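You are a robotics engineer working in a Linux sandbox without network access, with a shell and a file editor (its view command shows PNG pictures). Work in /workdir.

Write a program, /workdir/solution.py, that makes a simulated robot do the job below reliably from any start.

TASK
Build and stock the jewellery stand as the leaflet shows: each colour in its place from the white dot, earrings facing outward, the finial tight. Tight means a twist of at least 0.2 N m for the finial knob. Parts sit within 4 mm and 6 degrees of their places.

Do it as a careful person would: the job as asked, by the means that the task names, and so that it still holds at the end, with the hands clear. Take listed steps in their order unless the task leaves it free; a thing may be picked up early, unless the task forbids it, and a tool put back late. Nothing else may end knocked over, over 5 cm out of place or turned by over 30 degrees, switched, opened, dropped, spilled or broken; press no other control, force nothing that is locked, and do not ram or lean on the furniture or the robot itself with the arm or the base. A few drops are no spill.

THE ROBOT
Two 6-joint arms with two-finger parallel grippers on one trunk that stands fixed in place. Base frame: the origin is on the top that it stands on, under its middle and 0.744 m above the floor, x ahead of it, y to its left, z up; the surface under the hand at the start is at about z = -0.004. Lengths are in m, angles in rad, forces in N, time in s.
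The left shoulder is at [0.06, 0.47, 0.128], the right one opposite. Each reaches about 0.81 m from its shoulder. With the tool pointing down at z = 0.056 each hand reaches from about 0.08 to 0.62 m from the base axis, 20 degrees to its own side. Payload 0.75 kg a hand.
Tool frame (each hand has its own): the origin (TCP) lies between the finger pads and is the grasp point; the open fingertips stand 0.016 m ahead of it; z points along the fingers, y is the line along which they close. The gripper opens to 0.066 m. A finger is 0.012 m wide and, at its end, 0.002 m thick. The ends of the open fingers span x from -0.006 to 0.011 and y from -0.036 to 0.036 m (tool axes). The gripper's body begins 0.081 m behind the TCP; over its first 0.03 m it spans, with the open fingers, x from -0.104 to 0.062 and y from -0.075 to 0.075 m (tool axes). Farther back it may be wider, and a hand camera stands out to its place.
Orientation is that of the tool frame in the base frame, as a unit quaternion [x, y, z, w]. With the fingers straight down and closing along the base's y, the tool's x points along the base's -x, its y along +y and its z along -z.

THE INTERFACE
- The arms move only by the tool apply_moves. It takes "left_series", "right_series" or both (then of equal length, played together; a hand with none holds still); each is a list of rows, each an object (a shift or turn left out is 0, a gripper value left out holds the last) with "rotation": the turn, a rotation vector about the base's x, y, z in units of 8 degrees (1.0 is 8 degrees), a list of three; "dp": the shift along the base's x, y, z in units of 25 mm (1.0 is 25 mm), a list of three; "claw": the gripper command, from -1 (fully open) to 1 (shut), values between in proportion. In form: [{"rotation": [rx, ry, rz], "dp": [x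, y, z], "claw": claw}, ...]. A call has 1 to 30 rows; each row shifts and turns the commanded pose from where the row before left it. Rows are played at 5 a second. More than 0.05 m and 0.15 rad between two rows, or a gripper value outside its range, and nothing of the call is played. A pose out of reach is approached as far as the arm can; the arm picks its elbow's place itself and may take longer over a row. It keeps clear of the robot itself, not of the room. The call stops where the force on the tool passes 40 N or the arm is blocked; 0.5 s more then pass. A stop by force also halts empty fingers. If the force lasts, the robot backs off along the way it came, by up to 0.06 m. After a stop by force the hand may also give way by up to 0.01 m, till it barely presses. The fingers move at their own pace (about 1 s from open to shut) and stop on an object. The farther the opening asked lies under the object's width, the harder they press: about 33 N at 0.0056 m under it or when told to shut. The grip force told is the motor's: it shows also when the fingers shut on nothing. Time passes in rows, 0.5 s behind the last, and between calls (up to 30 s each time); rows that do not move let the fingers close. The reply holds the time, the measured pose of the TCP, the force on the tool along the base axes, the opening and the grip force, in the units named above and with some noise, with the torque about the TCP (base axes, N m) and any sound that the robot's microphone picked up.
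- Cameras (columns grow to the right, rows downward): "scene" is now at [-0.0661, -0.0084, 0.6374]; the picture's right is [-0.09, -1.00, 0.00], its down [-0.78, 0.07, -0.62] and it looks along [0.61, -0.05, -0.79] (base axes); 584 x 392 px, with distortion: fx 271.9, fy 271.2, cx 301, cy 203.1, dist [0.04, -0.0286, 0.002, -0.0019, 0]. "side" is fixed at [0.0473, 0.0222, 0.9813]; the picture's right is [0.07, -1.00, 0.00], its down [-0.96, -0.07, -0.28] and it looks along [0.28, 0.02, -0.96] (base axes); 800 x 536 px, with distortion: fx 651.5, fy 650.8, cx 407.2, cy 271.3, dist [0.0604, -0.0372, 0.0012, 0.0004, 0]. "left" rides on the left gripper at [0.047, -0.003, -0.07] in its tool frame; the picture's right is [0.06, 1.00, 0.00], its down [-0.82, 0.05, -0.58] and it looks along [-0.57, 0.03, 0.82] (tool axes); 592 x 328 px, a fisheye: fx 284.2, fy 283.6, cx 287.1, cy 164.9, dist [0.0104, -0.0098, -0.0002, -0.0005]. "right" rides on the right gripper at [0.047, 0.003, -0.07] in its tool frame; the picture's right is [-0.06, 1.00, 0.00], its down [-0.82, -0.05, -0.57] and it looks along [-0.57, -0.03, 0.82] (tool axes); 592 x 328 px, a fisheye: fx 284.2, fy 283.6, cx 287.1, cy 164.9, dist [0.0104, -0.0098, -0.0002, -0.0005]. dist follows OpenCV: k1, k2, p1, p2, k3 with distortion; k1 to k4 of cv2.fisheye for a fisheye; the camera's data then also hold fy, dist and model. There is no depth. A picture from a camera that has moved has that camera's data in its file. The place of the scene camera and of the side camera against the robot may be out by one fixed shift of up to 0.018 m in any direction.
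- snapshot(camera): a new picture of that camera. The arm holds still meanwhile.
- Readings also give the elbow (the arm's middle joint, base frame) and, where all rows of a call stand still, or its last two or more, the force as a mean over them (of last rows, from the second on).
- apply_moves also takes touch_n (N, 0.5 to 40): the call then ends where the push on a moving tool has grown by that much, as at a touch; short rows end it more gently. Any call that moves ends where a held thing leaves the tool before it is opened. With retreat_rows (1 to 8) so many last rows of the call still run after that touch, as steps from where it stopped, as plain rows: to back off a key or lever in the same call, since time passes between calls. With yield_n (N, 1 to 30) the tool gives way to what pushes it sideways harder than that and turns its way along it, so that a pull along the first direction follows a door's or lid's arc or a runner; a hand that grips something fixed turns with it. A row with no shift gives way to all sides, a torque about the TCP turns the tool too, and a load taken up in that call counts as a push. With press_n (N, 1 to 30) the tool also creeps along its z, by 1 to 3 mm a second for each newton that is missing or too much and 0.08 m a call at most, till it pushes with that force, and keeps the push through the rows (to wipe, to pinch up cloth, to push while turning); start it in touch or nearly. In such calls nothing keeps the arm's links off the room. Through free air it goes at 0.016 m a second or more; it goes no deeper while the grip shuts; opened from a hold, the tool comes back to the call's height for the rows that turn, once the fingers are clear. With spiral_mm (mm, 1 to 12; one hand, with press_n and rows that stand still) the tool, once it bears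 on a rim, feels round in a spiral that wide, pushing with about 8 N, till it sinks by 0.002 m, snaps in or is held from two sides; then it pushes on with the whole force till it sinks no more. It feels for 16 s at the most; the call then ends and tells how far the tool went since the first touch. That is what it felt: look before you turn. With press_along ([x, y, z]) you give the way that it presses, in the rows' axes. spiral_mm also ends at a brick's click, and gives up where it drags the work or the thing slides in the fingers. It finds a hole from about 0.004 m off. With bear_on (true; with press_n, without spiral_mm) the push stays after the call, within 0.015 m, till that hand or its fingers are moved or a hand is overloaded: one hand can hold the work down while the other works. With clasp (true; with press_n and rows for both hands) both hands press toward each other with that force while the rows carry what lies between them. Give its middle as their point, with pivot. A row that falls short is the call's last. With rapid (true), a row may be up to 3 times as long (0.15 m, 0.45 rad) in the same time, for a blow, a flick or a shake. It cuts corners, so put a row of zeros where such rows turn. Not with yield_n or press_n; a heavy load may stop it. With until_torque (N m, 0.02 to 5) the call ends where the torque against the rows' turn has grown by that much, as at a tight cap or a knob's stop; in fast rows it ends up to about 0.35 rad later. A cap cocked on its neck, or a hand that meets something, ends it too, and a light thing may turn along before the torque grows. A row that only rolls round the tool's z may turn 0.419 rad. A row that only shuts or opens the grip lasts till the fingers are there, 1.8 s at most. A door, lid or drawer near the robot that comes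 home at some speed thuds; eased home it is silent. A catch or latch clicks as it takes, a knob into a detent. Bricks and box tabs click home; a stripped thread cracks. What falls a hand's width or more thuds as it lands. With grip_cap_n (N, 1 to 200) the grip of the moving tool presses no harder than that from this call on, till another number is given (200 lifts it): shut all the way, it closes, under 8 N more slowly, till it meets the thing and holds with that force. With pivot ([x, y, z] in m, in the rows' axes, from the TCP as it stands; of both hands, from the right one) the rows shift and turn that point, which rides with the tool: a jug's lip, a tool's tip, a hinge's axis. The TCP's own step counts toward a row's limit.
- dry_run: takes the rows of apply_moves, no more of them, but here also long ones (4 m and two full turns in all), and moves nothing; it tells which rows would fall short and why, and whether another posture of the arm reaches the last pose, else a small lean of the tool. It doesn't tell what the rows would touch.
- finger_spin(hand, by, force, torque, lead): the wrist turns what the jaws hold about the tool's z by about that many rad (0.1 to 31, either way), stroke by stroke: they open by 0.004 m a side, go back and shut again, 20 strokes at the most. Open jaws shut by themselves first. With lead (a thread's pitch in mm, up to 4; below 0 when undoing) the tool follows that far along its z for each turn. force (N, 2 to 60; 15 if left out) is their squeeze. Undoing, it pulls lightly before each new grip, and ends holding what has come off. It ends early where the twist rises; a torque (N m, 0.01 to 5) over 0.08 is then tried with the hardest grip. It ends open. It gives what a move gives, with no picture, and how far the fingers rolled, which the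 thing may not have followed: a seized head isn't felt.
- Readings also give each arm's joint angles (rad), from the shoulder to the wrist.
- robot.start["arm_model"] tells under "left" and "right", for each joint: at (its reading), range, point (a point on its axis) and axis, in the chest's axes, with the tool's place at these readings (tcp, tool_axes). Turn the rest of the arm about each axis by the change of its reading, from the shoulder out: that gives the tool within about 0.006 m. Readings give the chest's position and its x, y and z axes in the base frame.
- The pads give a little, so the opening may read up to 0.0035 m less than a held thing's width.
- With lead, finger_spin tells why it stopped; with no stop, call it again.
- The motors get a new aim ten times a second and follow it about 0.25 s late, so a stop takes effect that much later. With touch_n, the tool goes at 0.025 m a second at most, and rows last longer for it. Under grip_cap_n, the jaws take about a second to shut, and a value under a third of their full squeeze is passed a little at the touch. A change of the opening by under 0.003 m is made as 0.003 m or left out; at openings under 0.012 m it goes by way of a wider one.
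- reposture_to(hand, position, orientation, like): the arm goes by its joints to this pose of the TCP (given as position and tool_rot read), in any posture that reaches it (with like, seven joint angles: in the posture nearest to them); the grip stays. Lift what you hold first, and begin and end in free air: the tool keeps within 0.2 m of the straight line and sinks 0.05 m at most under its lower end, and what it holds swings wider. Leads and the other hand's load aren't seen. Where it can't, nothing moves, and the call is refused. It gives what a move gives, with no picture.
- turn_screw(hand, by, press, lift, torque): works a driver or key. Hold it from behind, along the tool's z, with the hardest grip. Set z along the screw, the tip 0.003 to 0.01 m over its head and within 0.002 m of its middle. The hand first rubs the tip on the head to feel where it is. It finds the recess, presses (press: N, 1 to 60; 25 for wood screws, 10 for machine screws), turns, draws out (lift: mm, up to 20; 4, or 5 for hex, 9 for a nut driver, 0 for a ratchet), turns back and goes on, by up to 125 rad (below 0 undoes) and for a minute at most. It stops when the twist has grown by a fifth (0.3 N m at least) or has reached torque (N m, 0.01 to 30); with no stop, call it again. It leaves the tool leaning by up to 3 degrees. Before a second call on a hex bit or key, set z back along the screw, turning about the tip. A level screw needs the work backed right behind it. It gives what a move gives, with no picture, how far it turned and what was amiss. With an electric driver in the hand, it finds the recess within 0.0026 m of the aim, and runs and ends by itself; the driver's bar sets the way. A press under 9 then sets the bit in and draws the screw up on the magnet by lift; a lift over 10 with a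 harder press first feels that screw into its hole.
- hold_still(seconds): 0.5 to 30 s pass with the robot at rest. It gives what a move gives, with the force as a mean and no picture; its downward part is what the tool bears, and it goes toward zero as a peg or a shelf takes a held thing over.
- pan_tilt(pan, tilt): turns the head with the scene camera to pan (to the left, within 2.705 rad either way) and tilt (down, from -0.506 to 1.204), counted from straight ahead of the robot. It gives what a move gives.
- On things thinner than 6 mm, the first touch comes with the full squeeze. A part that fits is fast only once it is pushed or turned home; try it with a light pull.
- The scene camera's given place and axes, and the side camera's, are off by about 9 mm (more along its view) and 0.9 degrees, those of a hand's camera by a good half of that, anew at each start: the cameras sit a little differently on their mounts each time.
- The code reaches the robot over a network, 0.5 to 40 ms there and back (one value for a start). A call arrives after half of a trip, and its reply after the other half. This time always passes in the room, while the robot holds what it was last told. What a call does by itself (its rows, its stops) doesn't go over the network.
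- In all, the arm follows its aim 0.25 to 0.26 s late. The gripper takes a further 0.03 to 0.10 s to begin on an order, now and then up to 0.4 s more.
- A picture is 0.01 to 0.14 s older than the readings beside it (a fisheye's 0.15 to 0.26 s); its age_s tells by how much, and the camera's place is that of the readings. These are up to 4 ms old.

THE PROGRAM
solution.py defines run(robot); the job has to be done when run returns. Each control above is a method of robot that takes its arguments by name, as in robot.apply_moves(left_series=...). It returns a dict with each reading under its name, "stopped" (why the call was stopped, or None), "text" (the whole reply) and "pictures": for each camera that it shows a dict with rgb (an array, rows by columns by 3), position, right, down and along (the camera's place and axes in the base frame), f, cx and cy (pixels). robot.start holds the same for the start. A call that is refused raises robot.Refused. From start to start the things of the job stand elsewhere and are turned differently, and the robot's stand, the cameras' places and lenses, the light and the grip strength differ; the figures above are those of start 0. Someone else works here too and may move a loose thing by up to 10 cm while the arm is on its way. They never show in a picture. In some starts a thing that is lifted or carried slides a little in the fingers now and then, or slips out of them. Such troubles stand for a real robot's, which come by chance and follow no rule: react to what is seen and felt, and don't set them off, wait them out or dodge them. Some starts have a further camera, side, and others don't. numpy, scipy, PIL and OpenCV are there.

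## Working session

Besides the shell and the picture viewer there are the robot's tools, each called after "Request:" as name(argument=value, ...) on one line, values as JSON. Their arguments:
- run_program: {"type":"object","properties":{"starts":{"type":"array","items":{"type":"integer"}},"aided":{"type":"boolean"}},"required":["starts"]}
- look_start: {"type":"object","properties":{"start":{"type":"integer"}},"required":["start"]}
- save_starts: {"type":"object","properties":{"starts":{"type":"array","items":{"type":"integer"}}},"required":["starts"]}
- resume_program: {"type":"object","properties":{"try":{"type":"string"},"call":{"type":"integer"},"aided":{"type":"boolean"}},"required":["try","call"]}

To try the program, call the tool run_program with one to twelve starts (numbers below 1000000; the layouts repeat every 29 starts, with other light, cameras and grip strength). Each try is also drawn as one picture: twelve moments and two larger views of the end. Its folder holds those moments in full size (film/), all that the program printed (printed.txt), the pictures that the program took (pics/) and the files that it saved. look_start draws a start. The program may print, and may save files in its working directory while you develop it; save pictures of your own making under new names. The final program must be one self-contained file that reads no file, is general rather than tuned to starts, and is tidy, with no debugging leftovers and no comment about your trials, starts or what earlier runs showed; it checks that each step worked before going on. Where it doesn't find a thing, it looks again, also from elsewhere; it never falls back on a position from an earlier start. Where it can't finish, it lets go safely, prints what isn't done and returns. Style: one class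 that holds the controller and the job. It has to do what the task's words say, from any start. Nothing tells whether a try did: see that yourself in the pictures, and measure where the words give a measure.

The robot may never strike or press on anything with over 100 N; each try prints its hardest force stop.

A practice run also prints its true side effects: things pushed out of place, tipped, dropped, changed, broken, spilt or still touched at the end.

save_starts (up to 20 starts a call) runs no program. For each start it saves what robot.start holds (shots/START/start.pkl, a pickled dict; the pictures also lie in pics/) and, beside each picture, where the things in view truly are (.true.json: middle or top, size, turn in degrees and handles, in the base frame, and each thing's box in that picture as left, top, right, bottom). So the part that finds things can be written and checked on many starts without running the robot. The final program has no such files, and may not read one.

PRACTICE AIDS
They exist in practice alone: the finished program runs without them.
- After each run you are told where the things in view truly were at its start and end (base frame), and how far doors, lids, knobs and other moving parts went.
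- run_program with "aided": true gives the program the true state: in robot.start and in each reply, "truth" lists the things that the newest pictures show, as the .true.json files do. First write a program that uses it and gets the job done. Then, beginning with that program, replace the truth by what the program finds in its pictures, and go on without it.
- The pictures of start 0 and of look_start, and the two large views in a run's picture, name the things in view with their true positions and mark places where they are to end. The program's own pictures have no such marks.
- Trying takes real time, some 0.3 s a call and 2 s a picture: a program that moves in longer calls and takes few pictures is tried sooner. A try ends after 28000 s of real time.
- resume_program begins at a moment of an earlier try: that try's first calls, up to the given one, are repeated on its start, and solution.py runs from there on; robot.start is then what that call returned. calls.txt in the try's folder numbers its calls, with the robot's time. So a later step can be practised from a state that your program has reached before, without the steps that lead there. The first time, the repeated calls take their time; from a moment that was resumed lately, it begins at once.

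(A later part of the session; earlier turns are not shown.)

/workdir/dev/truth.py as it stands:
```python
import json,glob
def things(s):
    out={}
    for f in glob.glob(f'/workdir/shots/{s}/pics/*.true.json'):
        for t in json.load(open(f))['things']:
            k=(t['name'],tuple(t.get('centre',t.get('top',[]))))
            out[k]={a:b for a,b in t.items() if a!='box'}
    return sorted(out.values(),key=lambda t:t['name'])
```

```bash
cd /workdir; for d in runs/059_*; do echo $d $(stat -c %y $d/film.png | cut -c12-19) $(tail -1 $d/calls.txt); done; for d in runs/055_* runs/050_* ; do echo $d $(stat -c %y $d/solution.py | cut -c12-19) $(stat -c %y $d/film.png | cut -c12-19) $(tail -1 $d/calls.txt); done; grep -l has_caught runs/*/log.txt | tr '\n' ' '; echo; ls runs/04[5-9]*/log.txt runs/05*/log.txt | wc -l; for f in $(grep -l has_caught runs/04[1-9]*/log.txt runs/05*/log.txt); do echo == $f; grep -B5 -A4 has_caught $f | cut -c1-150 | head -16; done
```

```text
runs/059_start274 00:00:00 1412 2385.5 s apply_moves
runs/059_start275 00:00:00 989 1797.4 s apply_moves
runs/059_start276 00:00:00 979 1778.1 s apply_moves
runs/059_start277 00:00:00 1136 2099.5 s apply_moves
runs/059_start278 00:00:00 915 1672.9 s apply_moves
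runs/059_start279 00:00:00 985 1768.2 s apply_moves
runs/059_start280 00:00:00 1249 2319.8 s apply_moves
runs/059_start281 00:00:00 1028 1796.0 s apply_moves
runs/059_start282 00:00:00 1039 1915.3 s apply_moves
runs/059_start283 00:00:00 973 1695.0 s apply_moves
runs/059_start284 00:00:00 1043 1863.5 s apply_moves
runs/059_start285 00:00:00 1162 2105.6 s apply_moves
runs/055_start232 14:49:25 00:00:00 1012 1818.3 s apply_moves
runs/055_start233 14:49:56 00:00:00 955 1722.5 s apply_moves
runs/055_start234 14:49:25 00:00:00 1056 1922.0 s apply_moves
runs/055_start235 14:49:58 00:00:00 1065 1879.8 s apply_moves
runs/055_start236 14:50:32 00:00:00 1169 2076.9 s apply_moves
runs/055_start237 14:49:57 00:00:00 1091 1918.2 s apply_moves
runs/055_start238 14:49:25 00:00:00 1149 2034.7 s apply_moves
runs/055_start239 14:50:27 00:00:00 500 1006.8 s apply_moves
runs/055_start240 14:49:58 00:00:00 1006 1776.3 s apply_moves
runs/055_start241 14:50:30 00:00:00 983 1741.5 s apply_moves
runs/055_start242 14:49:22 00:00:00 1111 1937.6 s apply_moves
runs/055_start243 14:50:34 00:00:00 962 1690.1 s apply_moves
runs/050_start222 11:50:54 00:00:00 1108 1923.4 s apply_moves
runs/050_start223 11:51:15 00:00:00 973 1698.7 s apply_moves
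runs/050_start224 11:50:32 00:00:00 989 1751.8 s apply_moves
runs/050_start225 11:50:33 00:00:00 986 1792.5 s apply_moves
runs/050_start226 11:50:32 00:00:00 1067 1908.4 s apply_moves
runs/050_start227 11:50:33 00:00:00 538 1046.8 s apply_moves
runs/050_start228 11:51:17 00:00:00 1128 2022.2 s apply_moves
runs/050_start229 11:50:52 00:00:00 994 1800.5 s apply_moves
runs/050_start230 11:50:56 00:00:00 1035 1881.4 s apply_moves
runs/050_start231 11:50:57 00:00:00 1112 1969.7 s apply_moves
runs/031_start63/log.txt runs/037_start110/log.txt runs/037_start114/log.txt runs/037_start115/log.txt runs/037_start30/log.txt runs/037_start32/log.txt runs/037_start61/log.txt runs/037_start92/log.txt runs/038_start92/log.txt runs/038_start97/log.txt runs/039_start119/log.txt runs/039_start120/log.txt runs/039_start121/log.txt runs/039_start126/log.txt runs/039_start30/log.txt runs/041_start122/log.txt runs/041_start124/log.txt runs/041_start128/log.txt runs/041_start130/log.txt runs/041_start131/log.txt runs/045_start1005/log.txt runs/045_start1009/log.txt runs/045_start1011/log.txt runs/045_start1012/log.txt runs/045_start1013/log.txt runs/045_start1014/log.txt runs/045_start1021/log.txt runs/045_start1036/log.txt runs/045_start1044/log.txt runs/045_start111/log.txt runs/049_start213/log.txt runs/049_start215/log.txt runs/056_start250/log.txt runs/056_start253/log.txt runs/057_start253/log.txt runs/058_start253/log.txt 
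45
== runs/041_start122/log.txt
716 t1344   sink  [-0.6  0.6  4. ] F [-1. -2.  2.] o24.2 rel [-0.9  0.5  3.6] tilt 0.5
717 t1345   sink  [-0.6  0.3  4.4] F [0. 1. 9.] o24.2 rel [-0.8  0.2  3.5] tilt 0.4
718 t1347   sink  [-0.6  0.2  4.9] F [ 1.  4. 13.] o24.2 rel [-0.8  0.1  3.5] tilt 0.5
719 t1348   settle  [-0.1 -0.7 -0.6] F [-3. -7. -6.] o24.2 rel [-0.9 -0.6  8.9] tilt 0.4
720 t1350   settle  [ 0.1 -0.1  0.1] F [-3. -7. -6.] o24.2 rel [-0.7  0.1  9.6] tilt 0.5
722 t1352   has_caught  [-0.   0.   0.1] F [3. 7. 4.] o24.2 rel [-0.9  0.1  3.6] tilt 0.5
723 t1353   let_go  [ 0.1 -0.2  0. ] F [1. 4. 2.] o24.2 rel [-0.8  0.   3.6] tilt 0.6
724 t1354   fingers 38.2 0.1
725 t1356   above  [ 0.  -0.2  2.4] F [-3. -7. -4.] o38.2 
726 t1356   see base 0.72 len185 sur0.6  [ 0.1 -0.1 -0.1  0.  -0.  -0. ] #182
== runs/041_start124/log.txt
609 t1100   sink  [0.1 0.1 0.1] F [ 2. -2.  2.] o25.8 rel [ 0.5 -0.2  3.8] tilt 0.2
610 t1102   sink  [-0.8 -0.6  3.4] F [ 0. -0.  9.] o25.8 rel [-0.4 -1.3  3.3] tilt 1.0
611 t1103   sink  [-0.8 -0.6  4.3] F [ 0. -0. 11.] o25.8 rel [-0.4 -1.3  3.3] tilt 0.9
612 t1105   settle  [ 0.1  0.7 -0.4] F [-1.  2. -6.] o25.8 rel [-0.3 -0.5  8.9] tilt 0.8
613 t1106   settle  [0.3 0.4 0.2] F [-1.  3. -5.] o25.8 rel [-0.1 -0.8  9.5] tilt 0.9
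615 t1108   has_caught  [ 0.  -0.1  0.2] F [ 2. -3.  7.] o25.8 rel [-0.3 -1.4  3.5] tilt 0.9
616 t1109   let_go  [-0.  -0.2 -0. ] F [ 1. -2.  3.] o25.8 rel [-0.3 -1.5  3.5] tilt 0.9
617 t1110   fingers 39.9 0.1
618 t1113   above  [ 0.7 -0.5 -0.2] F [-2.  4. -3.] o39.9 
619 t1113   see base 0.81 len307 sur0.6  [ 0.   0.2 -0.   0.  -0.  -0. ] #168
== runs/041_start128/log.txt
652 t1306   sink  [ 0.2 -0.   3.9] F [ 4. 10.  5.] o24.0 rel [ 0.2 -0.1  3.4] tilt 0.3
653 t1308   sink  [0.8 1.3 4.2] F [ 3.  7. 11.] o24.0 rel [0.8 1.5 3.1] tilt 0.8
654 t1309   settle  [-0.3 -0.8  2.2] F [ -4. -10.  -7.] o24.0 rel [ 0.5  0.7 11.3] tilt 0.7
655 t1311   settle  [ 0. -0. -3.] F [2. 4. 1.] o24.0 rel [0.8 1.4 6.1] tilt 0.6
656 t1312   settle  [-0.2 -0.2 -0.3] F [-2. -5. -7.] o24.0 rel [0.6 1.3 8.9] tilt 0.7
658 t1314   has_caught  [0.  0.4 0.2] F [ 3. 10.  3.] o24.0 rel [0.8 1.8 3.3] tilt 0.6
659 t1315   let_go  [ 0.2  0.5 -0. ] F [ 0.  1. -2.] o24.0 rel [1.  2.4 3.3] tilt 0.8
660 t1316   fingers 38.1 0.0
661 t1318   above  [0.  0.1 6.7] F [ -4. -11.  -6.] o38.1 
662 t1318   see base 0.00 len0 sur0.0 BAD [0. 0. 0. 0. 0. 0.] #182
== runs/041_start130/log.txt
667 t1285   settle  [-0.1  0.6 -2. ] F [2. 8. 2.] o24.8 rel [-0.1  0.5  6.7] tilt 0.3
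668 t1286   sink  [ 0.1 -0.5  2.6] F [2. 8. 3.] o24.8 rel [0.  0.  5.3] tilt 0.1
669 t1288   sink  [1.  1.1 4. ] F [ 1.  5. 11.] o24.8 rel [1.1 2.1 5.4] tilt 0.8
670 t1289   sink  [0.8 0.7 4.5] F [0. 1. 8.] o24.8 rel [0.9 1.7 5.4] tilt 0.7
671 t1291   settle  [-0.5 -0.1 -0.5] F [-1. -5. -4.] o24.8 rel [ 0.4  1.6 10.9] tilt 0.8
673 t1292   has_caught  [-0.6 -0.3  1.1] F [1. 3. 1.] o24.8 rel [0.2 1.4 6.5] tilt 0.6
674 t1294   feel  [ 0.1 -0.2  1.2] F [-1. -5. -4.] o24.8 rel [ 0.4  1.3 11.9] tilt 0.7
675 t1294   see finial 0.56/0.64 len224 sur1.1 MOVED [ 1.5  2.2  2.   4.7 -3.1  0.1] #177
675 t1294   see base 0.89 len349 sur0.5  [-0.1 -0.2  0.  -0.   0.  -0. ] #177
675 t1294   see tier 0.68 len192 sur0.3  [-0.1  0.1  0.  -0.   0.   0. ] #177
--
679 t1301   sink  [-0.1  0.7 -3.4] F [2. 8. 2.] o24.8 rel [-0.8  1.   4.4] tilt 0.3
680 t1302   sink  [ 0.6 -0.4  1.5] F [2. 9. 5.] o24.8 rel [-0.   0.1  2. ] tilt 0.5
681 t1304   sink  [0.8 0.5 3.2] F [ 1.  3. 10.] o24.8 rel [0.3 1.1 2.3] tilt 0.7
682 t1305   sink  [0.9 0.6 3.2] F [ 1.  4. 11.] o24.8 rel [0.5 1.1 2.2] tilt 0.8
683 t1307   settle  [ 0.1 -0.2 -1.1] F [-2. -8. -6.] o24.8 rel [0.5 0.9 7.1] tilt 0.6
== runs/041_start131/log.txt
603 t1147   sink  [-0.2 -0.4  2.7] F [1. 7. 3.] o24.9 rel [-0.2 -0.9  2.4] tilt 0.3
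604 t1149   sink  [0.8 0.4 3.5] F [0. 4. 9.] o24.9 rel [ 0.9 -0.   2.5] tilt 0.3
605 t1150   sink  [0.9 0.4 3.4] F [ 1.  6. 12.] o24.9 rel [0.9 0.  2.4] tilt 0.4
606 t1152   settle  [-0.5 -0.3  1.9] F [-1. -7. -5.] o24.9 rel [ 0.3 -0.3 10.3] tilt 0.4
607 t1153   settle  [-0.5 -0.3  1.1] F [ 1.  4. -1.] o24.9 rel [ 0.4 -0.4  9.5] tilt 0.4
609 t1155   has_caught  [-0.2  0.2  0.3] F [1. 7. 0.] o24.9 rel [0.7 0.1 2.7] tilt 0.3
610 t1156   let_go  [ 0.3  0.4 -0.2] F [-0. -2. -1.] o24.9 rel [1.1 0.5 2.6] tilt 0.3
611 t1157   fingers 38.9 0.0
612 t1159   above  [ 0.  -0.7  2.8] F [-1. -8. -4.] o38.9 
613 t1159   see base 0.79 len295 sur0.3  [-0.1  0.1 -0.   0.   0.   0. ] #166
== runs/045_start1005/log.txt
666 t1204   sink  [-0.1 -0.4 -0.3] F [ 1. -1.  4.] o23.9 rel [ 0.  -0.   3.7] tilt 0.3
667 t1205   sink  [ 0.5 -1.9  4. ] F [ 0. -0.  8.] o23.9 rel [ 0.6 -1.7  3.7] tilt 0.4
668 t1207   sink  [ 0.3 -2.2  4.4] F [ 2. -2. 13.] o23.9 rel [ 0.4 -2.2  3.6] tilt 0.6
669 t1208   settle  [-0.6  0.  -1.7] F [-1.  1. -6.] o23.9 rel [-0.2 -1.9  7.9] tilt 0.3
670 t1210   settle  [ 0.5 -0.1 -1. ] F [ 1. -1. -3.] o23.9 rel [ 0.9 -2.1  8.5] tilt 0.4
672 t1211   has_caught  [ 0.1 -0.8  0.2] F [ 3. -3.  6.] o23.9 rel [ 0.6 -3.1  3.8] tilt 0.9
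673 t1212   let_go  [-0.1 -0.1  0. ] F [ 1. -0.  1.] o23.9 rel [ 0.5 -3.2  3.8] tilt 1.0
674 t1213   fingers 38.0 0.0
675 t1216   above  [ 0.4 -0.9  3.2] F [ 1. -1. -2.] o38.0 
676 t1216   see base 0.00 len0 sur0.0 BAD [0. 0. 0. 0. 0. 0.] #177
== runs/045_start1009/log.txt
834 t1609   sink  [ 0.  -0.7  4.5] F [-2. -7. -1.] o24.1 rel [-0.2 -0.8  4.2] tilt 0.5
835 t1610   sink  [ 0.2 -0.5  5. ] F [-2. -6. -2.] o24.1 rel [-0.  -0.5  4.2] tilt 0.5
836 t1612   sink  [0.3 0.7 5.3] F [ 2.  4. 10.] o24.1 rel [0.1 0.8 4.1] tilt 0.8
837 t1613   settle  [ 0.5  0.4 -2. ] F [-2. -9. -6.] o24.1 rel [0.7 1.1 8.1] tilt 0.8
838 t1615   settle  [ 0.5 -0.2  1.3] F [-0. -1. -5.] o24.1 rel [ 0.6  0.5 11.4] tilt 0.8
840 t1616   has_caught  [ 0.3 -0.6  0. ] F [3. 8. 2.] o24.1 rel [0.4 0.2 4.1] tilt 0.8
841 t1618   let_go  [0.1 0.1 0. ] F [1. 4. 1.] o24.1 rel [0.5 0.3 4.1] tilt 0.9
842 t1619   fingers 38.1 0.1
843 t1621   above  [0.5 0.7 3.9] F [-3. -8. -4.] o38.1 
844 t1621   see base 0.92 len351 sur0.5  [ 0.2  0.  -0.1  0.  -0.  -0. ] #217
== runs/045_start1011/log.txt
711 t1259   settle  [ 0.1  0.8 -1.4] F [4. 9. 3.] o24.1 rel [0.  0.8 7.2] tilt 0.2
712 t1260   sink  [0.  0.4 0.1] F [4. 9. 3.] o24.5 rel [0.  1.2 3.2] tilt 0.2
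713 t1262   sink  [ 0.2 -0.1  4.1] F [4. 8. 6.] o24.5 rel [0.3 1.  3.4] tilt 0.5
714 t1264   sink  [ 0.3 -0.1  4.2] F [-2. -4.  4.] o24.5 rel [0.4 0.9 3.2] tilt 0.5
715 t1265   settle  [ 0.7  0.  -1.2] F [-4. -7. -6.] o24.5 rel [1.  0.9 8. ] tilt 0.4
717 t1267   has_caught  [ 0.3 -1.1 -0.2] F [4. 9. 4.] o24.5 rel [ 0.6 -0.2  3. ] tilt 0.5
718 t1268   feel  [ 0.3 -1.1  1.8] F [-5. -8. -6.] o24.5 rel [ 0.9 -1.2 12.4] tilt 0.7
719 t1268   see finial 0.69/0.72 len287 sur0.9  [-0.1  0.1  0.   0.1  0.2 -0. ] #175
719 t1268   see base 0.53 len82 sur1.5  [-0.3 -1.6 -0.1 -0.  -0.  -0. ] #175
719 t1268   see tier 0.36 len225 sur2.6 BAD [0. 0. 0. 0. 0. 0.] #175
--
728 t1282   settle  [ 0.3  0.8 -4.2] F [5. 9. 1.] o24.5 rel [0.5 1.2 4.9] tilt 1.0
729 t1283   settle  [ 0.1  0.4 -1.6] F [-0. -0. -6.] o24.5 rel [0.3 0.8 7.5] tilt 1.0
730 t1284   settle  [-0.4 -0.1 -5. ] F [ 5. 10.  1.] o24.5 rel [-0.2  0.3  4.1] tilt 0.9
731 t1286   settle  [ 0.1 -0.4 -3.1] F [ 1.  2. -5.] o24.5 rel [ 0.3 -0.   6. ] tilt 1.0
732 t1287   settle  [ 0.  -0.1 -0.8] F [-1. -1. -6.] o24.5 rel [0.3 0.5 8.3] tilt 1.2
== runs/045_start1012/log.txt
689 t1316   sink  [-0.4 -0.3  3.6] F [-2. -6. -1.] o23.9 rel [-0.6 -0.6  2.6] tilt 0.3
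690 t1317   sink  [-0.3  0.6  3.8] F [ 3.  8. 12.] o23.9 rel [-0.4  0.4  2.4] tilt 0.7
691 t1319   settle  [-0.3 -1.   1.8] F [ -4. -10.  -8.] o23.9 rel [-0.7 -0.5 10.1] tilt 0.8
692 t1320   settle  [0.3 1.2 2.4] F [-2. -4. -3.] o23.9 rel [-0.   1.9 10.8] tilt 1.3
693 t1321   settle  [ 0.  -0.4 -0.9] F [2. 5. 1.] o23.9 rel [-0.4 -0.   7.4] tilt 0.7
695 t1323   has_caught  [ 0.1 -0.2 -0.1] F [ 4. 11.  4.] o23.9 rel [-0.3  0.2  2.2] tilt 0.6
696 t1324   let_go  [ 0.1 -0.   0.1] F [1. 3. 0.] o23.9 rel [-0.2  0.3  2.4] tilt 0.8
697 t1325   fingers 38.0 0.0
698 t1328   above  [-0.7 -1.1  5.1] F [ -4. -10.  -6.] o38.0 
699 t1328   see base 0.84 len298 sur0.4  [ 0.1  0.  -0.1  0.  -0.   0. ] #186
== runs/045_start1013/log.txt
654 t1189   sink  [-0.3 -0.1  5.1] F [3. 8. 8.] o25.5 rel [ 0.  -0.1  3.6] tilt 0.3
655 t1191   settle  [ 0.1 -0.8  0.2] F [-3. -8. -6.] o25.5 rel [ 0.1 -0.9  9.8] tilt 0.2
656 t1192   settle  [-1.1 -0.4  0.3] F [-3. -6. -5.] o25.8 rel [-1.1 -0.6  9.9] tilt 0.2
657 t1193   settle  [0.1 0.6 2. ] F [ 1.  3. -1.] o25.8 rel [ 0.2  0.8 11.7] tilt 0.8
658 t1195   settle  [0.6 0.1 1.1] F [-1. -3. -3.] o25.8 rel [ 0.6  0.3 10.7] tilt 0.8
660 t1196   has_caught  [-0.3  0.5 -0.1] F [4. 9. 2.] o25.5 rel [-0.2  0.5  3.5] tilt 0.6
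661 t1198   let_go  [0.1 0.2 0.1] F [3. 7. 1.] o25.5 rel [-0.1  0.7  3.6] tilt 0.7
662 t1199   fingers 39.8 0.1
663 t1202   above  [-0.7 -2.5 10.9] F [-4. -9. -3.] o39.8 
664 t1202   see base 0.00 len0 sur0.0 BAD [0. 0. 0. 0. 0. 0.] #170
== runs/045_start1014/log.txt
705 t1316   see ring 0.75 len73 sur0.1  [ 0.  0. -0.  0. -0.  0.] #191
706 t1318   settle  [-0.6  0.2 -3. ] F [2. 9. 2.] o25.5 rel [-0.6  0.3  5.8] tilt 0.3
707 t1320   sink  [-0.  -0.5  4. ] F [3. 8. 5.] o25.5 rel [-0.5 -0.1  5.8] tilt 0.7
708 t1322   sink  [0.2 0.8 4.3] F [ 2.  4. 10.] o25.5 rel [-0.2  1.6  5.7] tilt 1.2
709 t1323   settle  [-0.1  0.  -0.8] F [-2. -6. -5.] o25.5 rel [-0.3  1.7 11. ] tilt 1.4
711 t1325   has_caught  [-0.  -0.4  0.8] F [1. 5. 2.] o25.5 rel [-0.3  1.1  6.5] tilt 1.1
712 t1326   feel  [-0.1  0.  -3.7] F [-1. -4. -4.] o25.5 rel [-0.3  1.2  7. ] tilt 1.1
713 t1326   see finial 0.80/0.78 len217 sur1.1  [-0.2  0.  -0.1  0.   0.3 -0. ] #193
713 t1326   see base 0.92 len335 sur1.3  [ 0.5 -0.1  0.1 -0.  -0.   0. ] #193
713 t1326   see tier 0.73 len220 sur0.2  [-0.   0.1  0.  -0.  -0.  -0. ] #193
--
716 t1331   sink  [-0.3 -0.7  2.7] F [2. 8. 5.] o25.5 rel [-0.4 -1.1  5. ] tilt 1.0
717 t1333   sink  [-0.3  0.3  4.2] F [1. 3. 7.] o25.5 rel [-0.5  0.   5.3] tilt 1.3
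718 t1334   sink  [-0.7 -0.1  4.4] F [ 0. -1. 10.] o25.5 rel [-0.9 -0.4  5.2] tilt 1.3
719 t1336   settle  [-0.2 -0.8  1.2] F [-2. -7. -5.] o25.5 rel [-1.1 -1.2 12.4] tilt 1.2
720 t1337   settle  [ 0.2 -0.  -1.3] F [1. 2. 2.] o25.5 rel [-0.6 -0.4  9.9] tilt 1.3
== runs/045_start1021/log.txt
768 t1518   sink  [-0.5  0.2  3.9] F [ 2.  5. 14.] o23.8 rel [-0.4 -0.   3. ] tilt 0.3
769 t1520   sink  [-0.7 -0.1  4. ] F [ 2.  6. 15.] o23.8 rel [-0.6 -0.3  3. ] tilt 0.4
770 t1521   settle  [-0.2 -0.7 -1.5] F [-3. -6. -6.] o23.8 rel [-0.8 -1.   7.6] tilt 0.4
771 t1522   settle  [-0.1 -0.8 -0. ] F [-3. -7. -6.] o23.8 rel [-0.7 -1.1  9. ] tilt 0.4
772 t1524   settle  [ 0.2 -0.1  0.1] F [-3. -7. -6.] o23.8 rel [-0.4 -0.5  9.1] tilt 0.4
774 t1526   has_caught  [-0.3 -0.6  0.1] F [3. 8. 3.] o23.8 rel [-0.9 -0.8  3.2] tilt 0.5
775 t1527   let_go  [-0.3  0.2  0.1] F [2. 4. 3.] o23.8 rel [-1.2 -0.6  3.3] tilt 0.5
776 t1528   fingers 37.8 0.1
777 t1530   above  [-0.1  0.9  3.8] F [-3. -7. -4.] o37.8 
778 t1530   see base 0.59 len224 sur0.3  [ 0.  -0.1  0.  -0.  -0.  -0. ] #218
== runs/045_start1036/log.txt
689 t1249   sink  [0.1 0.1 3. ] F [4. 8. 5.] o24.4 rel [0.7 0.5 5.4] tilt 0.1
690 t1250   sink  [0.5 1.3 4.3] F [1. 2. 5.] o24.4 rel [1.2 2.  5.7] tilt 0.5
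691 t1252   sink  [-0.2  0.8  4.4] F [ 2.  2. 11.] o24.4 rel [0.4 1.4 5.6] tilt 0.4
692 t1253   settle  [-0.3 -0.5 -2.4] F [-3. -5. -5.] o24.4 rel [0.2 0.8 9.2] tilt 0.3
693 t1255   settle  [-0.2 -0.5 -0.9] F [-3. -6. -4.] o24.4 rel [ 0.3  1.  10.6] tilt 0.4
695 t1256   has_caught  [-0.   0.8 -0.1] F [3. 6. 7.] o24.4 rel [0.4 2.4 5.5] tilt 0.7
696 t1258   feel  [-0.2 -0.5 -2.1] F [-2. -5. -4.] o24.4 rel [0.2 1.9 8.4] tilt 0.7
697 t1258   see finial 0.75/0.77 len203 sur0.7  [-0.  -0.  -0.  -0.  -0.1  0. ] #192
697 t1258   see base 0.89 len331 sur0.2  [ 0.  -0.1 -0.  -0.  -0.   0. ] #192
697 t1258   see tier 0.58 len179 sur0.4  [ 0.  -0.2  0.  -0.  -0.   0. ] #192
--
699 t1261   sink  [0.3 0.1 0.3] F [3. 7. 2.] o24.4 rel [0.  0.6 6.3] tilt 0.3
700 t1263   sink  [ 0.4 -0.   3.1] F [4. 8. 4.] o24.4 rel [0.2 0.6 5.4] tilt 0.4
701 t1264   sink  [0.6 1.5 4.3] F [1. 2. 6.] o24.4 rel [0.4 2.4 5.8] tilt 1.0
702 t1266   sink  [0.5 1.4 4.5] F [2. 4. 9.] o24.4 rel [0.3 2.3 5.8] tilt 1.0
703 t1267   settle  [-0.1 -0.2 -0.4] F [-3. -6. -5.] o24.4 rel [ 0.2  2.1 11.3] tilt 1.0
== runs/045_start1044/log.txt
703 t1270   sink  [0.2 1.  3.8] F [3. 5. 8.] o25.1 rel [0.6 1.4 2.8] tilt 0.4
704 t1272   sink  [0.7 0.2 3.8] F [-1. -2. -2.] o25.1 rel [1.  0.6 2.8] tilt 0.4
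705 t1274   sink  [0.5 0.1 4.2] F [2. 5. 6.] o25.1 rel [0.9 0.4 2.7] tilt 0.2
706 t1275   settle  [-0.6 -0.6 -2.4] F [-3. -6. -7.] o25.1 rel [ 0.1 -0.3  6.3] tilt 0.3
707 t1276   settle  [-0.4 -0.4 -0.4] F [-4. -7. -6.] o25.1 rel [ 0.4 -0.1  8.3] tilt 0.3
709 t1278   has_caught  [-0.3 -0.2  2.1] F [3. 6. 0.] o25.1 rel [0.6 0.2 4.8] tilt 0.2
710 t1280   let_go  [ 0.1 -0.1 -0.1] F [-0. -0. -4.] o25.1 rel [0.7 0.1 4.7] tilt 0.3
711 t1281   fingers 39.1 0.1
712 t1283   above  [-0.3 -0.9  7. ] F [-4. -8. -4.] o39.1 
713 t1283   see base 0.00 len0 sur0.0 BAD [0. 0. 0. 0. 0. 0.] #173
== runs/045_start111/log.txt
777 t1418   settle  [ 0.6  0.4 -1.8] F [5. 7. 2.] o24.6 rel [0.5 0.3 6.9] tilt 0.2
778 t1419   sink  [-0.1 -0.4  0. ] F [5. 7. 2.] o24.6 rel [ 0.3 -0.1  2.9] tilt 0.4
779 t1421   sink  [-0.1 -0.4  3.9] F [4. 6. 5.] o24.6 rel [0.5 0.1 2.9] tilt 0.2
780 t1422   sink  [0.1 0.7 3.8] F [ 1.  0. 10.] o24.6 rel [0.8 1.4 2.8] tilt 0.4
781 t1424   settle  [-0.3 -0.3 -0. ] F [-5. -7. -7.] o24.6 rel [0.4 0.9 8.8] tilt 0.1
783 t1425   has_caught  [-0.1  0.  -0. ] F [5. 7. 3.] o24.6 rel [0.7 1.4 2.8] tilt 0.4
784 t1427   let_go  [-0.1 -0.1 -0. ] F [-1. -2. -2.] o24.6 rel [0.6 1.2 2.8] tilt 0.4
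785 t1428   fingers 38.8 0.0
786 t1430   above  [-0.5 -0.9  2.8] F [-4. -7. -4.] o38.8 
787 t1430   see base 0.73 len95 sur0.1  [-0. -0. -0.  0.  0. -0.] #208
== runs/049_start213/log.txt
715 t1302   sink  [0.1 0.3 1.9] F [ 5. -6.  5.] o24.9 rel [-0.1 -0.1  4.1] tilt 0.4
716 t1304   sink  [0.2 0.2 3.8] F [ 3. -4. 13.] o24.9 rel [ 0.1 -0.5  3.8] tilt 0.2
717 t1305   sink  [0.1 0.3 4.5] F [ 1. -2. 10.] o24.9 rel [ 0.  -0.3  3.8] tilt 0.1
718 t1307   settle  [-0.6  1.1 -0.5] F [-5.  6. -7.] o24.9 rel [-0.6  0.8  9.4] tilt 0.1
719 t1308   settle  [-0.3  0.6 -0.3] F [-6.  7. -7.] o24.9 rel [-0.3  0.3  9.6] tilt 0.1
721 t1310   has_caught  [0.1 0.2 0.2] F [ 5. -6.  1.] o24.9 rel [ 0.1 -0.1  4.1] tilt 0.1
722 t1311   let_go  [ 0.1 -0.4 -0.3] F [ 0. -0.  0.] o24.9 rel [ 0.3 -0.5  3.8] tilt 0.3
723 t1312   fingers 39.0 0.0
724 t1314   above  [ 0.  -0.2  2.5] F [-5.  6. -5.] o39.0 
725 t1314   see base 0.79 len197 sur0.2  [-0.  0. -0. -0.  0. -0.] #181
== runs/049_start215/log.txt
810 t1621   sink  [0.1 0.1 4.4] F [ 3.  8. 12.] o24.0 rel [0.2 0.9 3.7] tilt 0.4
811 t1623   settle  [-0.2 -0.8  1.2] F [ -4. -11.  -7.] o24.0 rel [-0.1  0.1 11. ] tilt 0.4
812 t1624   settle  [-0.2 -0.1 -1.6] F [2. 4. 1.] o24.0 rel [-0.1  0.7  8.1] tilt 0.3
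813 t1625   settle  [-0.2 -0.2 -1.6] F [-0. -0. -3.] o24.0 rel [-0.1  0.6  8.1] tilt 0.3
814 t1626   settle  [-0.1 -0.1 -1.2] F [-3. -8. -7.] o24.0 rel [0.  0.8 8.5] tilt 0.4
816 t1628   has_caught  [0.2 0.5 0.1] F [ 4. 10.  3.] o24.0 rel [0.3 1.3 3.9] tilt 0.4
817 t1630   let_go  [0.1 0.2 0. ] F [2. 5. 1.] o24.0 rel [0.4 1.6 3.9] tilt 0.5
818 t1630   fingers 38.0 0.0
819 t1633   above  [-0.5 -0.8  6.4] F [ -4. -11.  -6.] o38.0 
820 t1633   see base 0.00 len0 sur0.0 BAD [0. 0. 0. 0. 0. 0.] #219
== runs/056_start250/log.txt
667 t1249   sink  [ 0.1 -0.1  2.8] F [4. 7. 4.] o25.6 rel [-0.5  0.4  5.5] tilt 0.4
668 t1251   sink  [-0.1  0.3  4. ] F [ 0.  0. 10.] o25.6 rel [-0.6  1.   5.5] tilt 0.7
669 t1252   sink  [ 0.  -0.6  4.5] F [-2. -4.  2.] o25.6 rel [-0.4 -0.1  5.5] tilt 0.5
670 t1254   sink  [0.1 1.3 5. ] F [ 2.  3. 10.] o25.6 rel [-0.3  2.   5.5] tilt 1.0
671 t1256   settle  [-0.  -0.   1.2] F [-4. -7. -5.] o25.6 rel [-0.3  2.  12.7] tilt 0.9
673 t1257   has_caught  [-0.3  0.8  0.3] F [4. 8. 4.] o25.6 rel [-0.6  3.   5.9] tilt 1.2
674 t1259   feel  [-0.3  0.7 -0.3] F [-4. -6. -5.] o25.6 rel [-0.9  3.8 10.5] tilt 1.6
675 t1259   see finial 0.69/0.68 len225 sur0.4  [-0.  -0.  -0.1  0.   0.   0. ] #187
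675 t1259   see base 0.96 len332 sur0.8  [-0.1 -0.2 -0.  -0.   0.  -0. ] #187
675 t1259   see tier 0.74 len195 sur0.3  [-0.1  0.1 -0.  -0.  -0.   0. ] #187
--
676 t1261   settle  [-0.2  0.2  1. ] F [-5. -7. -5.] o25.6 rel [-0.2  0.3  9.8] tilt 0.1
677 t1262   sink  [-0.4  0.1 -0.3] F [5. 8. 3.] o25.6 rel [-0.6  0.5  5.5] tilt 0.4
678 t1264   sink  [0.2 1.  4. ] F [2. 2. 8.] o25.6 rel [0.2 1.7 5.6] tilt 0.8
679 t1265   sink  [0.  0.8 4.4] F [ 2.  3. 12.] o25.6 rel [0.  1.4 5.5] tilt 0.9
680 t1267   settle  [-0.5 -0.4  0.1] F [-4. -7. -5.] o25.6 rel [-0.5  1.  11.6] tilt 0.9
== runs/056_start253/log.txt
606 t1076   settle  [ 0.7  0.3 -2.6] F [4. 9. 3.] o24.7 rel [0.6 0.  6. ] tilt 0.6
607 t1077   sink  [0.1 0.4 3.5] F [4. 8. 4.] o24.7 rel [0.8 0.7 5.4] tilt 0.2
608 t1079   sink  [-0.3  1.1  4.3] F [2. 4. 9.] o24.7 rel [0.4 1.5 5.3] tilt 0.3
609 t1080   settle  [-0.1 -0.7  3. ] F [-4. -8. -5.] o24.7 rel [ 0.3  0.7 14.3] tilt 0.1
610 t1082   settle  [-0.1 -0.5 -1.2] F [2. 3. 2.] o24.7 rel [ 0.3  0.9 10.1] tilt 0.3
612 t1083   has_caught  [-0.1 -0.1  0.6] F [4. 8. 3.] o24.7 rel [0.3 1.3 5.9] tilt 0.2
613 t1085   feel  [ 0.3  0.2 -1.2] F [-3. -6. -4.] o24.7 rel [0.6 1.6 9.4] tilt 0.1
614 t1085   see finial 0.65/0.74 len227 sur0.8 MOVED [-0.3 -0.4  1.1 -0.5  0.5 -0. ] #165
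614 t1085   see base 0.91 len348 sur0.2  [-0.   0.1 -0.   0.   0.  -0. ] #165
614 t1085   see tier 0.71 len233 sur0.3  [ 0.1 -0.1  0.  -0.  -0.   0. ] #165
--
615 t1087   settle  [-0.  -0.2  2.5] F [-2. -6. -4.] o24.7 rel [ 0.  -0.  11.1] tilt 0.3
616 t1088   sink  [ 0.2  0.8 -0.9] F [4. 8. 3.] o24.7 rel [0.2 0.8 6.2] tilt 0.4
617 t1090   sink  [-0.1  0.1  3.8] F [4. 8. 6.] o24.7 rel [0.1 0.3 6.1] tilt 1.0
618 t1091   sink  [-0.2  0.2  4.5] F [1. 3. 7.] o24.7 rel [-0.1  0.6  6.1] tilt 1.0
619 t1093   settle  [ 0.  -0.5  1. ] F [-4. -8. -5.] o24.7 rel [ 0.   0.1 13.1] tilt 1.0
== runs/057_start253/log.txt
185 t393   settle  [ 0.1  0.6 -2.7] F [4. 9. 3.] o24.7 rel [-0.   0.3  5.8] tilt 0.6
186 t395   sink  [0.2 0.4 3.1] F [4. 8. 5.] o24.7 rel [0.3 1.  5. ] tilt 0.1
187 t396   sink  [-0.2  0.8  3.8] F [ 3.  5. 11.] o24.7 rel [-0.2  1.5  4.8] tilt 0.1
188 t398   sink  [-0.3  0.9  4.2] F [1. 3. 9.] o24.7 rel [-0.3  1.6  4.6] tilt 0.2
189 t399   settle  [ 0.2 -0.1  0.5] F [-3. -7. -5.] o24.7 rel [-0.1  1.6 11. ] tilt 0.3
191 t401   has_caught  [-0.1 -0.  -0.4] F [3. 6. 2.] o24.7 rel [-0.5  1.6  4.2] tilt 0.2
192 t403   feel  [-0.2  0.1  0.1] F [-3. -7. -5.] o24.7 rel [-0.7  1.7 10.7] tilt 0.3
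193 t403   see finial 0.58/0.82 len227 sur1.1 MOVED [-0.1 -0.1  2.  -0.1  0.1 -0. ] #62
193 t403   see base 0.92 len346 sur0.2  [-0.1  0.  -0.   0.   0.  -0. ] #62
193 t403   see tier 0.59 len321 sur0.4  [ 0.2 -0.   0.1  0.  -0.   0. ] #62
--
193 t403   see post 0.00 len0 sur0.0 BAD [0. 0. 0. 0. 0. 0.] #62
194 t404   settle  [-0.5  0.1 -2.1] F [4. 8. 2.] o24.7 rel [-0.6  0.1  6.4] tilt 0.3
195 t406   sink  [0.2 0.4 3.8] F [3. 8. 5.] o24.7 rel [-0.3  0.7  6.2] tilt 0.2
196 t407   sink  [0.4 1.6 4.5] F [2. 4. 8.] o24.7 rel [-0.2  2.1  6.3] tilt 0.6
197 t409   settle  [-0.2 -0.3  0.8] F [-3. -7. -5.] o24.7 rel [-0.2  1.9 13.1] tilt 0.8
== runs/058_start253/log.txt
168 t348   settle  [-0.1  0.2 -2.6] F [4. 9. 3.] o24.7 rel [-0.3 -0.1  5.9] tilt 0.6
169 t349   sink  [0.1 0.1 3. ] F [4. 8. 5.] o24.7 rel [-0.1  0.2  5. ] tilt 0.2
170 t351   sink  [0.3 1.1 4. ] F [1. 3. 7.] o24.7 rel [0.1 1.5 5. ] tilt 0.3
171 t352   sink  [0.1 0.7 4.4] F [ 2.  5. 10.] o24.7 rel [-0.2  1.1  4.9] tilt 0.3
172 t354   settle  [ 0.  -0.1  0.3] F [-3. -7. -5.] o24.7 rel [-0.1  1.1 11.2] tilt 0.5
174 t356   has_caught  [-0.   0.2  3.5] F [2. 3. 2.] o24.7 rel [-0.1  1.4  8.4] tilt 0.5
175 t357   feel  [-0.3 -0.1  0.9] F [-3. -6. -5.] o24.7 rel [-0.4  1.4 11.5] tilt 0.5
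176 t357   see finial 0.65/0.73 len232 sur1.5 MOVED [-0.6 -0.5  1.6 -0.9  0.9  0.1] #59
176 t357   see base 0.92 len334 sur0.4  [-0.   0.1  0.   0.   0.  -0. ] #59
176 t357   see tier 0.60 len314 sur0.4  [ 0.1  0.1  0.1  0.  -0.   0.1] #59
```

View /workdir/runs/059_start284/film.png

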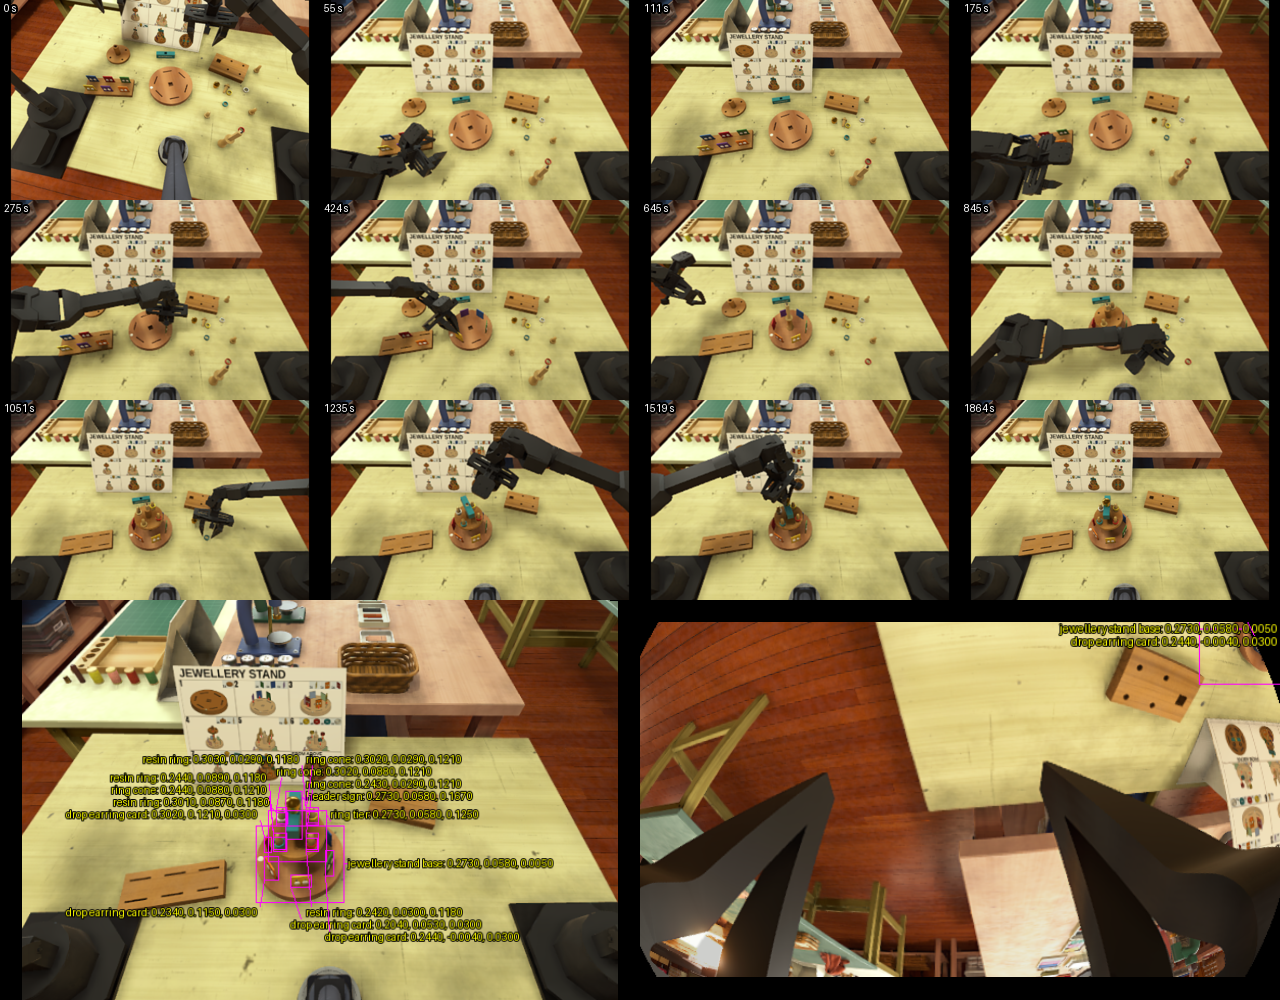

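```bash
cd /workdir/dev; cat endchk2.py; cat tw.py; cat d5.py; cat rec.py; tail -75 ../runs/059_start284/calls.txt | tr '\n' ';'; ls ../runs/059_start284/pics | grep png | sort -n | tail -45 | tr '\n' ' '
```

```text
import numpy as np,sys
from truth import things
np.set_printoptions(precision=1,suppress=True,linewidth=200)
for line in sys.stdin:
    v=[float(x) for x in line.replace('|',' ').split()]; n=int(v[0]); v=np.array(v[1:])
    b,p,t,s=v[:16].reshape(4,4); cr=v[16:40].reshape(4,2,3); cards=v[40:].reshape(4,4)
    T=things(n%29); T=list(T.values()) if isinstance(T,dict) else T
    k=max(T[0]['size'])/0.196
    def rt(c,a,o=b,yaw=b[3]):
        a=np.radians(yaw+a); d=c[:2]-o[:2]; return (d@[np.cos(a),np.sin(a)])/k, d@[-np.sin(a),np.cos(a)]
    R=np.array([rt(c,a) for c,a in zip(cr[:,1],(225,315,45,135))]); C=np.array([rt(c,a) for c,a in zip(cards,(240,300,0,60))])
    print(n,'k %.3f'%k,'ring r',R[:,0],'t',R[:,1],'card r',C[:,0],'t',C[:,1])
"""ring offsets from the base, before and after tightening"""
from d5 import *
A=[];B_=[]
def offs(T):
    b=[t for t in T if 'base' in t['name']]
    if not b: return None
    b=b[0]; k=b['size'][0]/.196; out=[]
    for t in T:
        d=np.subtract(t['centre'],b['centre'])[:2]*1e3
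        if 'resin' in t['name'] and norm(d)<55:
            a=((heading(d)/DEG-b['yaw'])%90-45)*DEG; out.append((norm(d)*np.cos(a)-43.9*k,norm(d)*np.sin(a)))
    y=[[(t['yaw']-b['yaw']+45)%90-45 for t in T if n in t['name']] for n in('post','tier','sign')]
    return (np.array(out),np.ravel(y)) if len(out)==4 and all(y) else None
for f in sorted(sum([glob.glob('/workdir/runs/%s*/data.pkl'%r) for r in sys.argv[1:]],[])):
    d=pickle.load(open(f,'rb')); S=d['shots']; I=[i for i,p in enumerate(S) if 'tighten' in p['tag']]
    if not I or not S[-1]['truth']: continue
    a=[o for o in (offs(p['truth']) for p in S[:I[0]+1]) if o]; e=[o for o in (offs(p['truth']) for p in S[I[-1]:]) if o]
    if not a or not e: continue
    P={k:M for k,c,M,_ in d['things']}; est=[(heading((inverse(P['base'])@P[k])[:,0])/DEG+45)%90-45 for k in('post','tier','sign')]
    print(f.split('/')[3],'before',a[-1][1],'after',e[-1][1],'est',np.round(est,1),'worst ring %.1f -> %.1f'%(norm(a[-1][0]).max(),norm(e[-1][0]).max())); A.append(a[-1][0]); B_.append(e[-1][0])
for X in A,B_: X=np.array(X); print(X.mean((0,1)),X.std((0,1)),(norm(X).max(1)>4).sum(),(norm(X).max(1)>3.5).sum(),len(X))
from util import *
from truth import things
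import glob,time,sys
class Lazy(dict):
    def __missing__(s,k):
        if k!='rgb': raise KeyError(k)
        return cv2.imread(s['file'])[...,::-1].copy()
def RUN(r,n): return loadrun(glob.glob('/workdir/runs/%s_start%s/data.pkl'%(r,n))[0])
def loadrun(f):
    d=pickle.load(open(f,'rb'))
    F=sorted(glob.glob(f.replace('data.pkl','pics/*.png')),key=lambda x:int(x.split('/')[-1].split('_')[0]))[-len(d['shots']):]
    d['shots']=[Lazy(p,file=x) for p,x in zip(d['shots'],F)]
    return d
class B(StandBuilder):
    def note(s,v,f): print('%s %d %d;'%(f.kind[:2],f.share*100,f.so*100),end=' '); return super().note(v,f)
if __name__=='__main__':
  ims=[]
  for f in sorted(glob.glob('/workdir/runs/01[12]*/data.pkl')):
    n=int(f.split('start')[1].split('/')[0]); d=loadrun(f); b=B(Replay(d)); t0=time.time()
    v=replay_view(b,d['shots'][0]); S=b.discover(v,LARGE); print(n,'%.1f'%(time.time()-t0))
    ims.append(draw(v,[(b.as_seen(v,t),visible(t.form,b.as_seen(v,t))) for t in S],400,False))
  mont(ims,'/tmp/v/b.png',4)
from util import *
import time,traceback
class Rec:
    """records readings and pictures"""
    def __init__(s,r): s.r=r; s.start=r.start; s.Refused=r.Refused; s.last=s.slim(r.start); s.shots=[]; s.log=[]; s.calls=[]; s.tag=''; s.truth=r.start.get('truth')
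    def slim(s,d): return {k:v for k,v in d.items() if k not in('pictures','truth')}
    def where(s): return '/'.join(f.name for f in traceback.extract_stack() if f.filename.endswith('core.py'))
    def snapshot(s,camera):
        r=s.r.snapshot(camera=camera); p=dict(r['pictures'][camera],cam=camera,tag=s.where(),read=s.last,truth=r.get('truth'),call=len(s.calls)); s.truth=r.get('truth')
        p.pop('rgb'); s.shots.append(p); s.calls.append(('snapshot',camera,len(s.shots)-1,p['tag'])); return r
    def __getattr__(s,n):
        def f(**k):
            r=getattr(s.r,n)(**k); s.last=s.slim(r); s.calls.append((n,k,s.last,s.where())); return r
        return f
    def save(s,**k): pickle.dump(dict(start=s.slim(s.start),shots=s.shots,log=s.log,calls=s.calls,**k),open('data.pkl','wb'))
969 1730.0 s apply_moves;970 1731.7 s apply_moves;971 1733.5 s apply_moves;972 1735.2 s apply_moves;973 1736.9 s apply_moves;974 1738.7 s apply_moves;975 1740.4 s apply_moves;976 1742.2 s apply_moves;977 1743.9 s apply_moves;978 1743.9 s snapshot;979 1745.5 s apply_moves;980 1746.5 s apply_moves;981 1751.6 s apply_moves;982 1751.6 s snapshot;983 1753.0 s apply_moves;984 1754.0 s apply_moves;985 1755.7 s apply_moves;986 1757.5 s apply_moves;987 1757.5 s snapshot;988 1759.3 s apply_moves;989 1759.3 s snapshot;990 1761.1 s apply_moves;991 1761.2 s snapshot;992 1763.0 s apply_moves;993 1763.0 s snapshot;994 1764.8 s apply_moves;995 1764.8 s snapshot;996 1766.6 s apply_moves;997 1766.7 s snapshot;998 1768.2 s apply_moves;999 1769.2 s apply_moves;1000 1772.1 s apply_moves;1001 1775.3 s apply_moves;1002 1775.3 s snapshot;1003 1778.7 s apply_moves;1004 1778.7 s snapshot;1005 1783.4 s apply_moves;1006 1788.3 s apply_moves;1007 1788.3 s snapshot;1008 1790.6 s apply_moves;1009 1790.6 s snapshot;1010 1792.7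 s apply_moves;1011 1792.7 s snapshot;1012 1795.2 s apply_moves;1013 1795.2 s snapshot;1014 1799.7 s apply_moves;1015 1803.6 s apply_moves;1016 1803.6 s snapshot;1017 1805.7 s apply_moves;1018 1805.7 s snapshot;1019 1809.8 s apply_moves;1020 1809.8 s snapshot;1021 1815.0 s apply_moves;1022 1819.8 s apply_moves;1023 1819.8 s snapshot;1024 1823.5 s apply_moves;1025 1823.5 s snapshot;1026 1825.9 s apply_moves;1027 1826.0 s snapshot;1028 1831.2 s apply_moves;1029 1835.1 s apply_moves;1030 1835.2 s snapshot;1031 1839.4 s apply_moves;1032 1844.3 s apply_moves;1033 1844.4 s snapshot;1034 1846.4 s apply_moves;1035 1846.4 s snapshot;1036 1851.5 s apply_moves;1037 1855.4 s apply_moves;1038 1855.4 s snapshot;1039 1857.5 s apply_moves;1040 1857.5 s snapshot;1041 1859.5 s apply_moves;1042 1859.5 s snapshot;1043 1863.5 s apply_moves;892_left.png 898_left.png 907_left.png 911_left.png 924_left.png 928_left.png 944_left.png 949_left.png 962_left.png 966_left.png 981_left.png 985_left.png 990_left.png 995_left.png 1000_left.png 1005_left.png 1012_left.png 1019_left.png 1023_left.png 1040_left.png 1044_left.png 1049_left.png 1051_left.png 1053_left.png 1055_left.png 1057_left.png 1059_left.png 1064_left.png 1066_left.png 1070_right.png 1072_right.png 1074_right.png 1076_right.png 1079_left.png 1081_left.png 1083_left.png 1086_right.png 1088_right.png 1090_right.png 1093_left.png 1096_right.png 1098_right.png 1101_left.png 1103_left.png 1105_left.png 
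```

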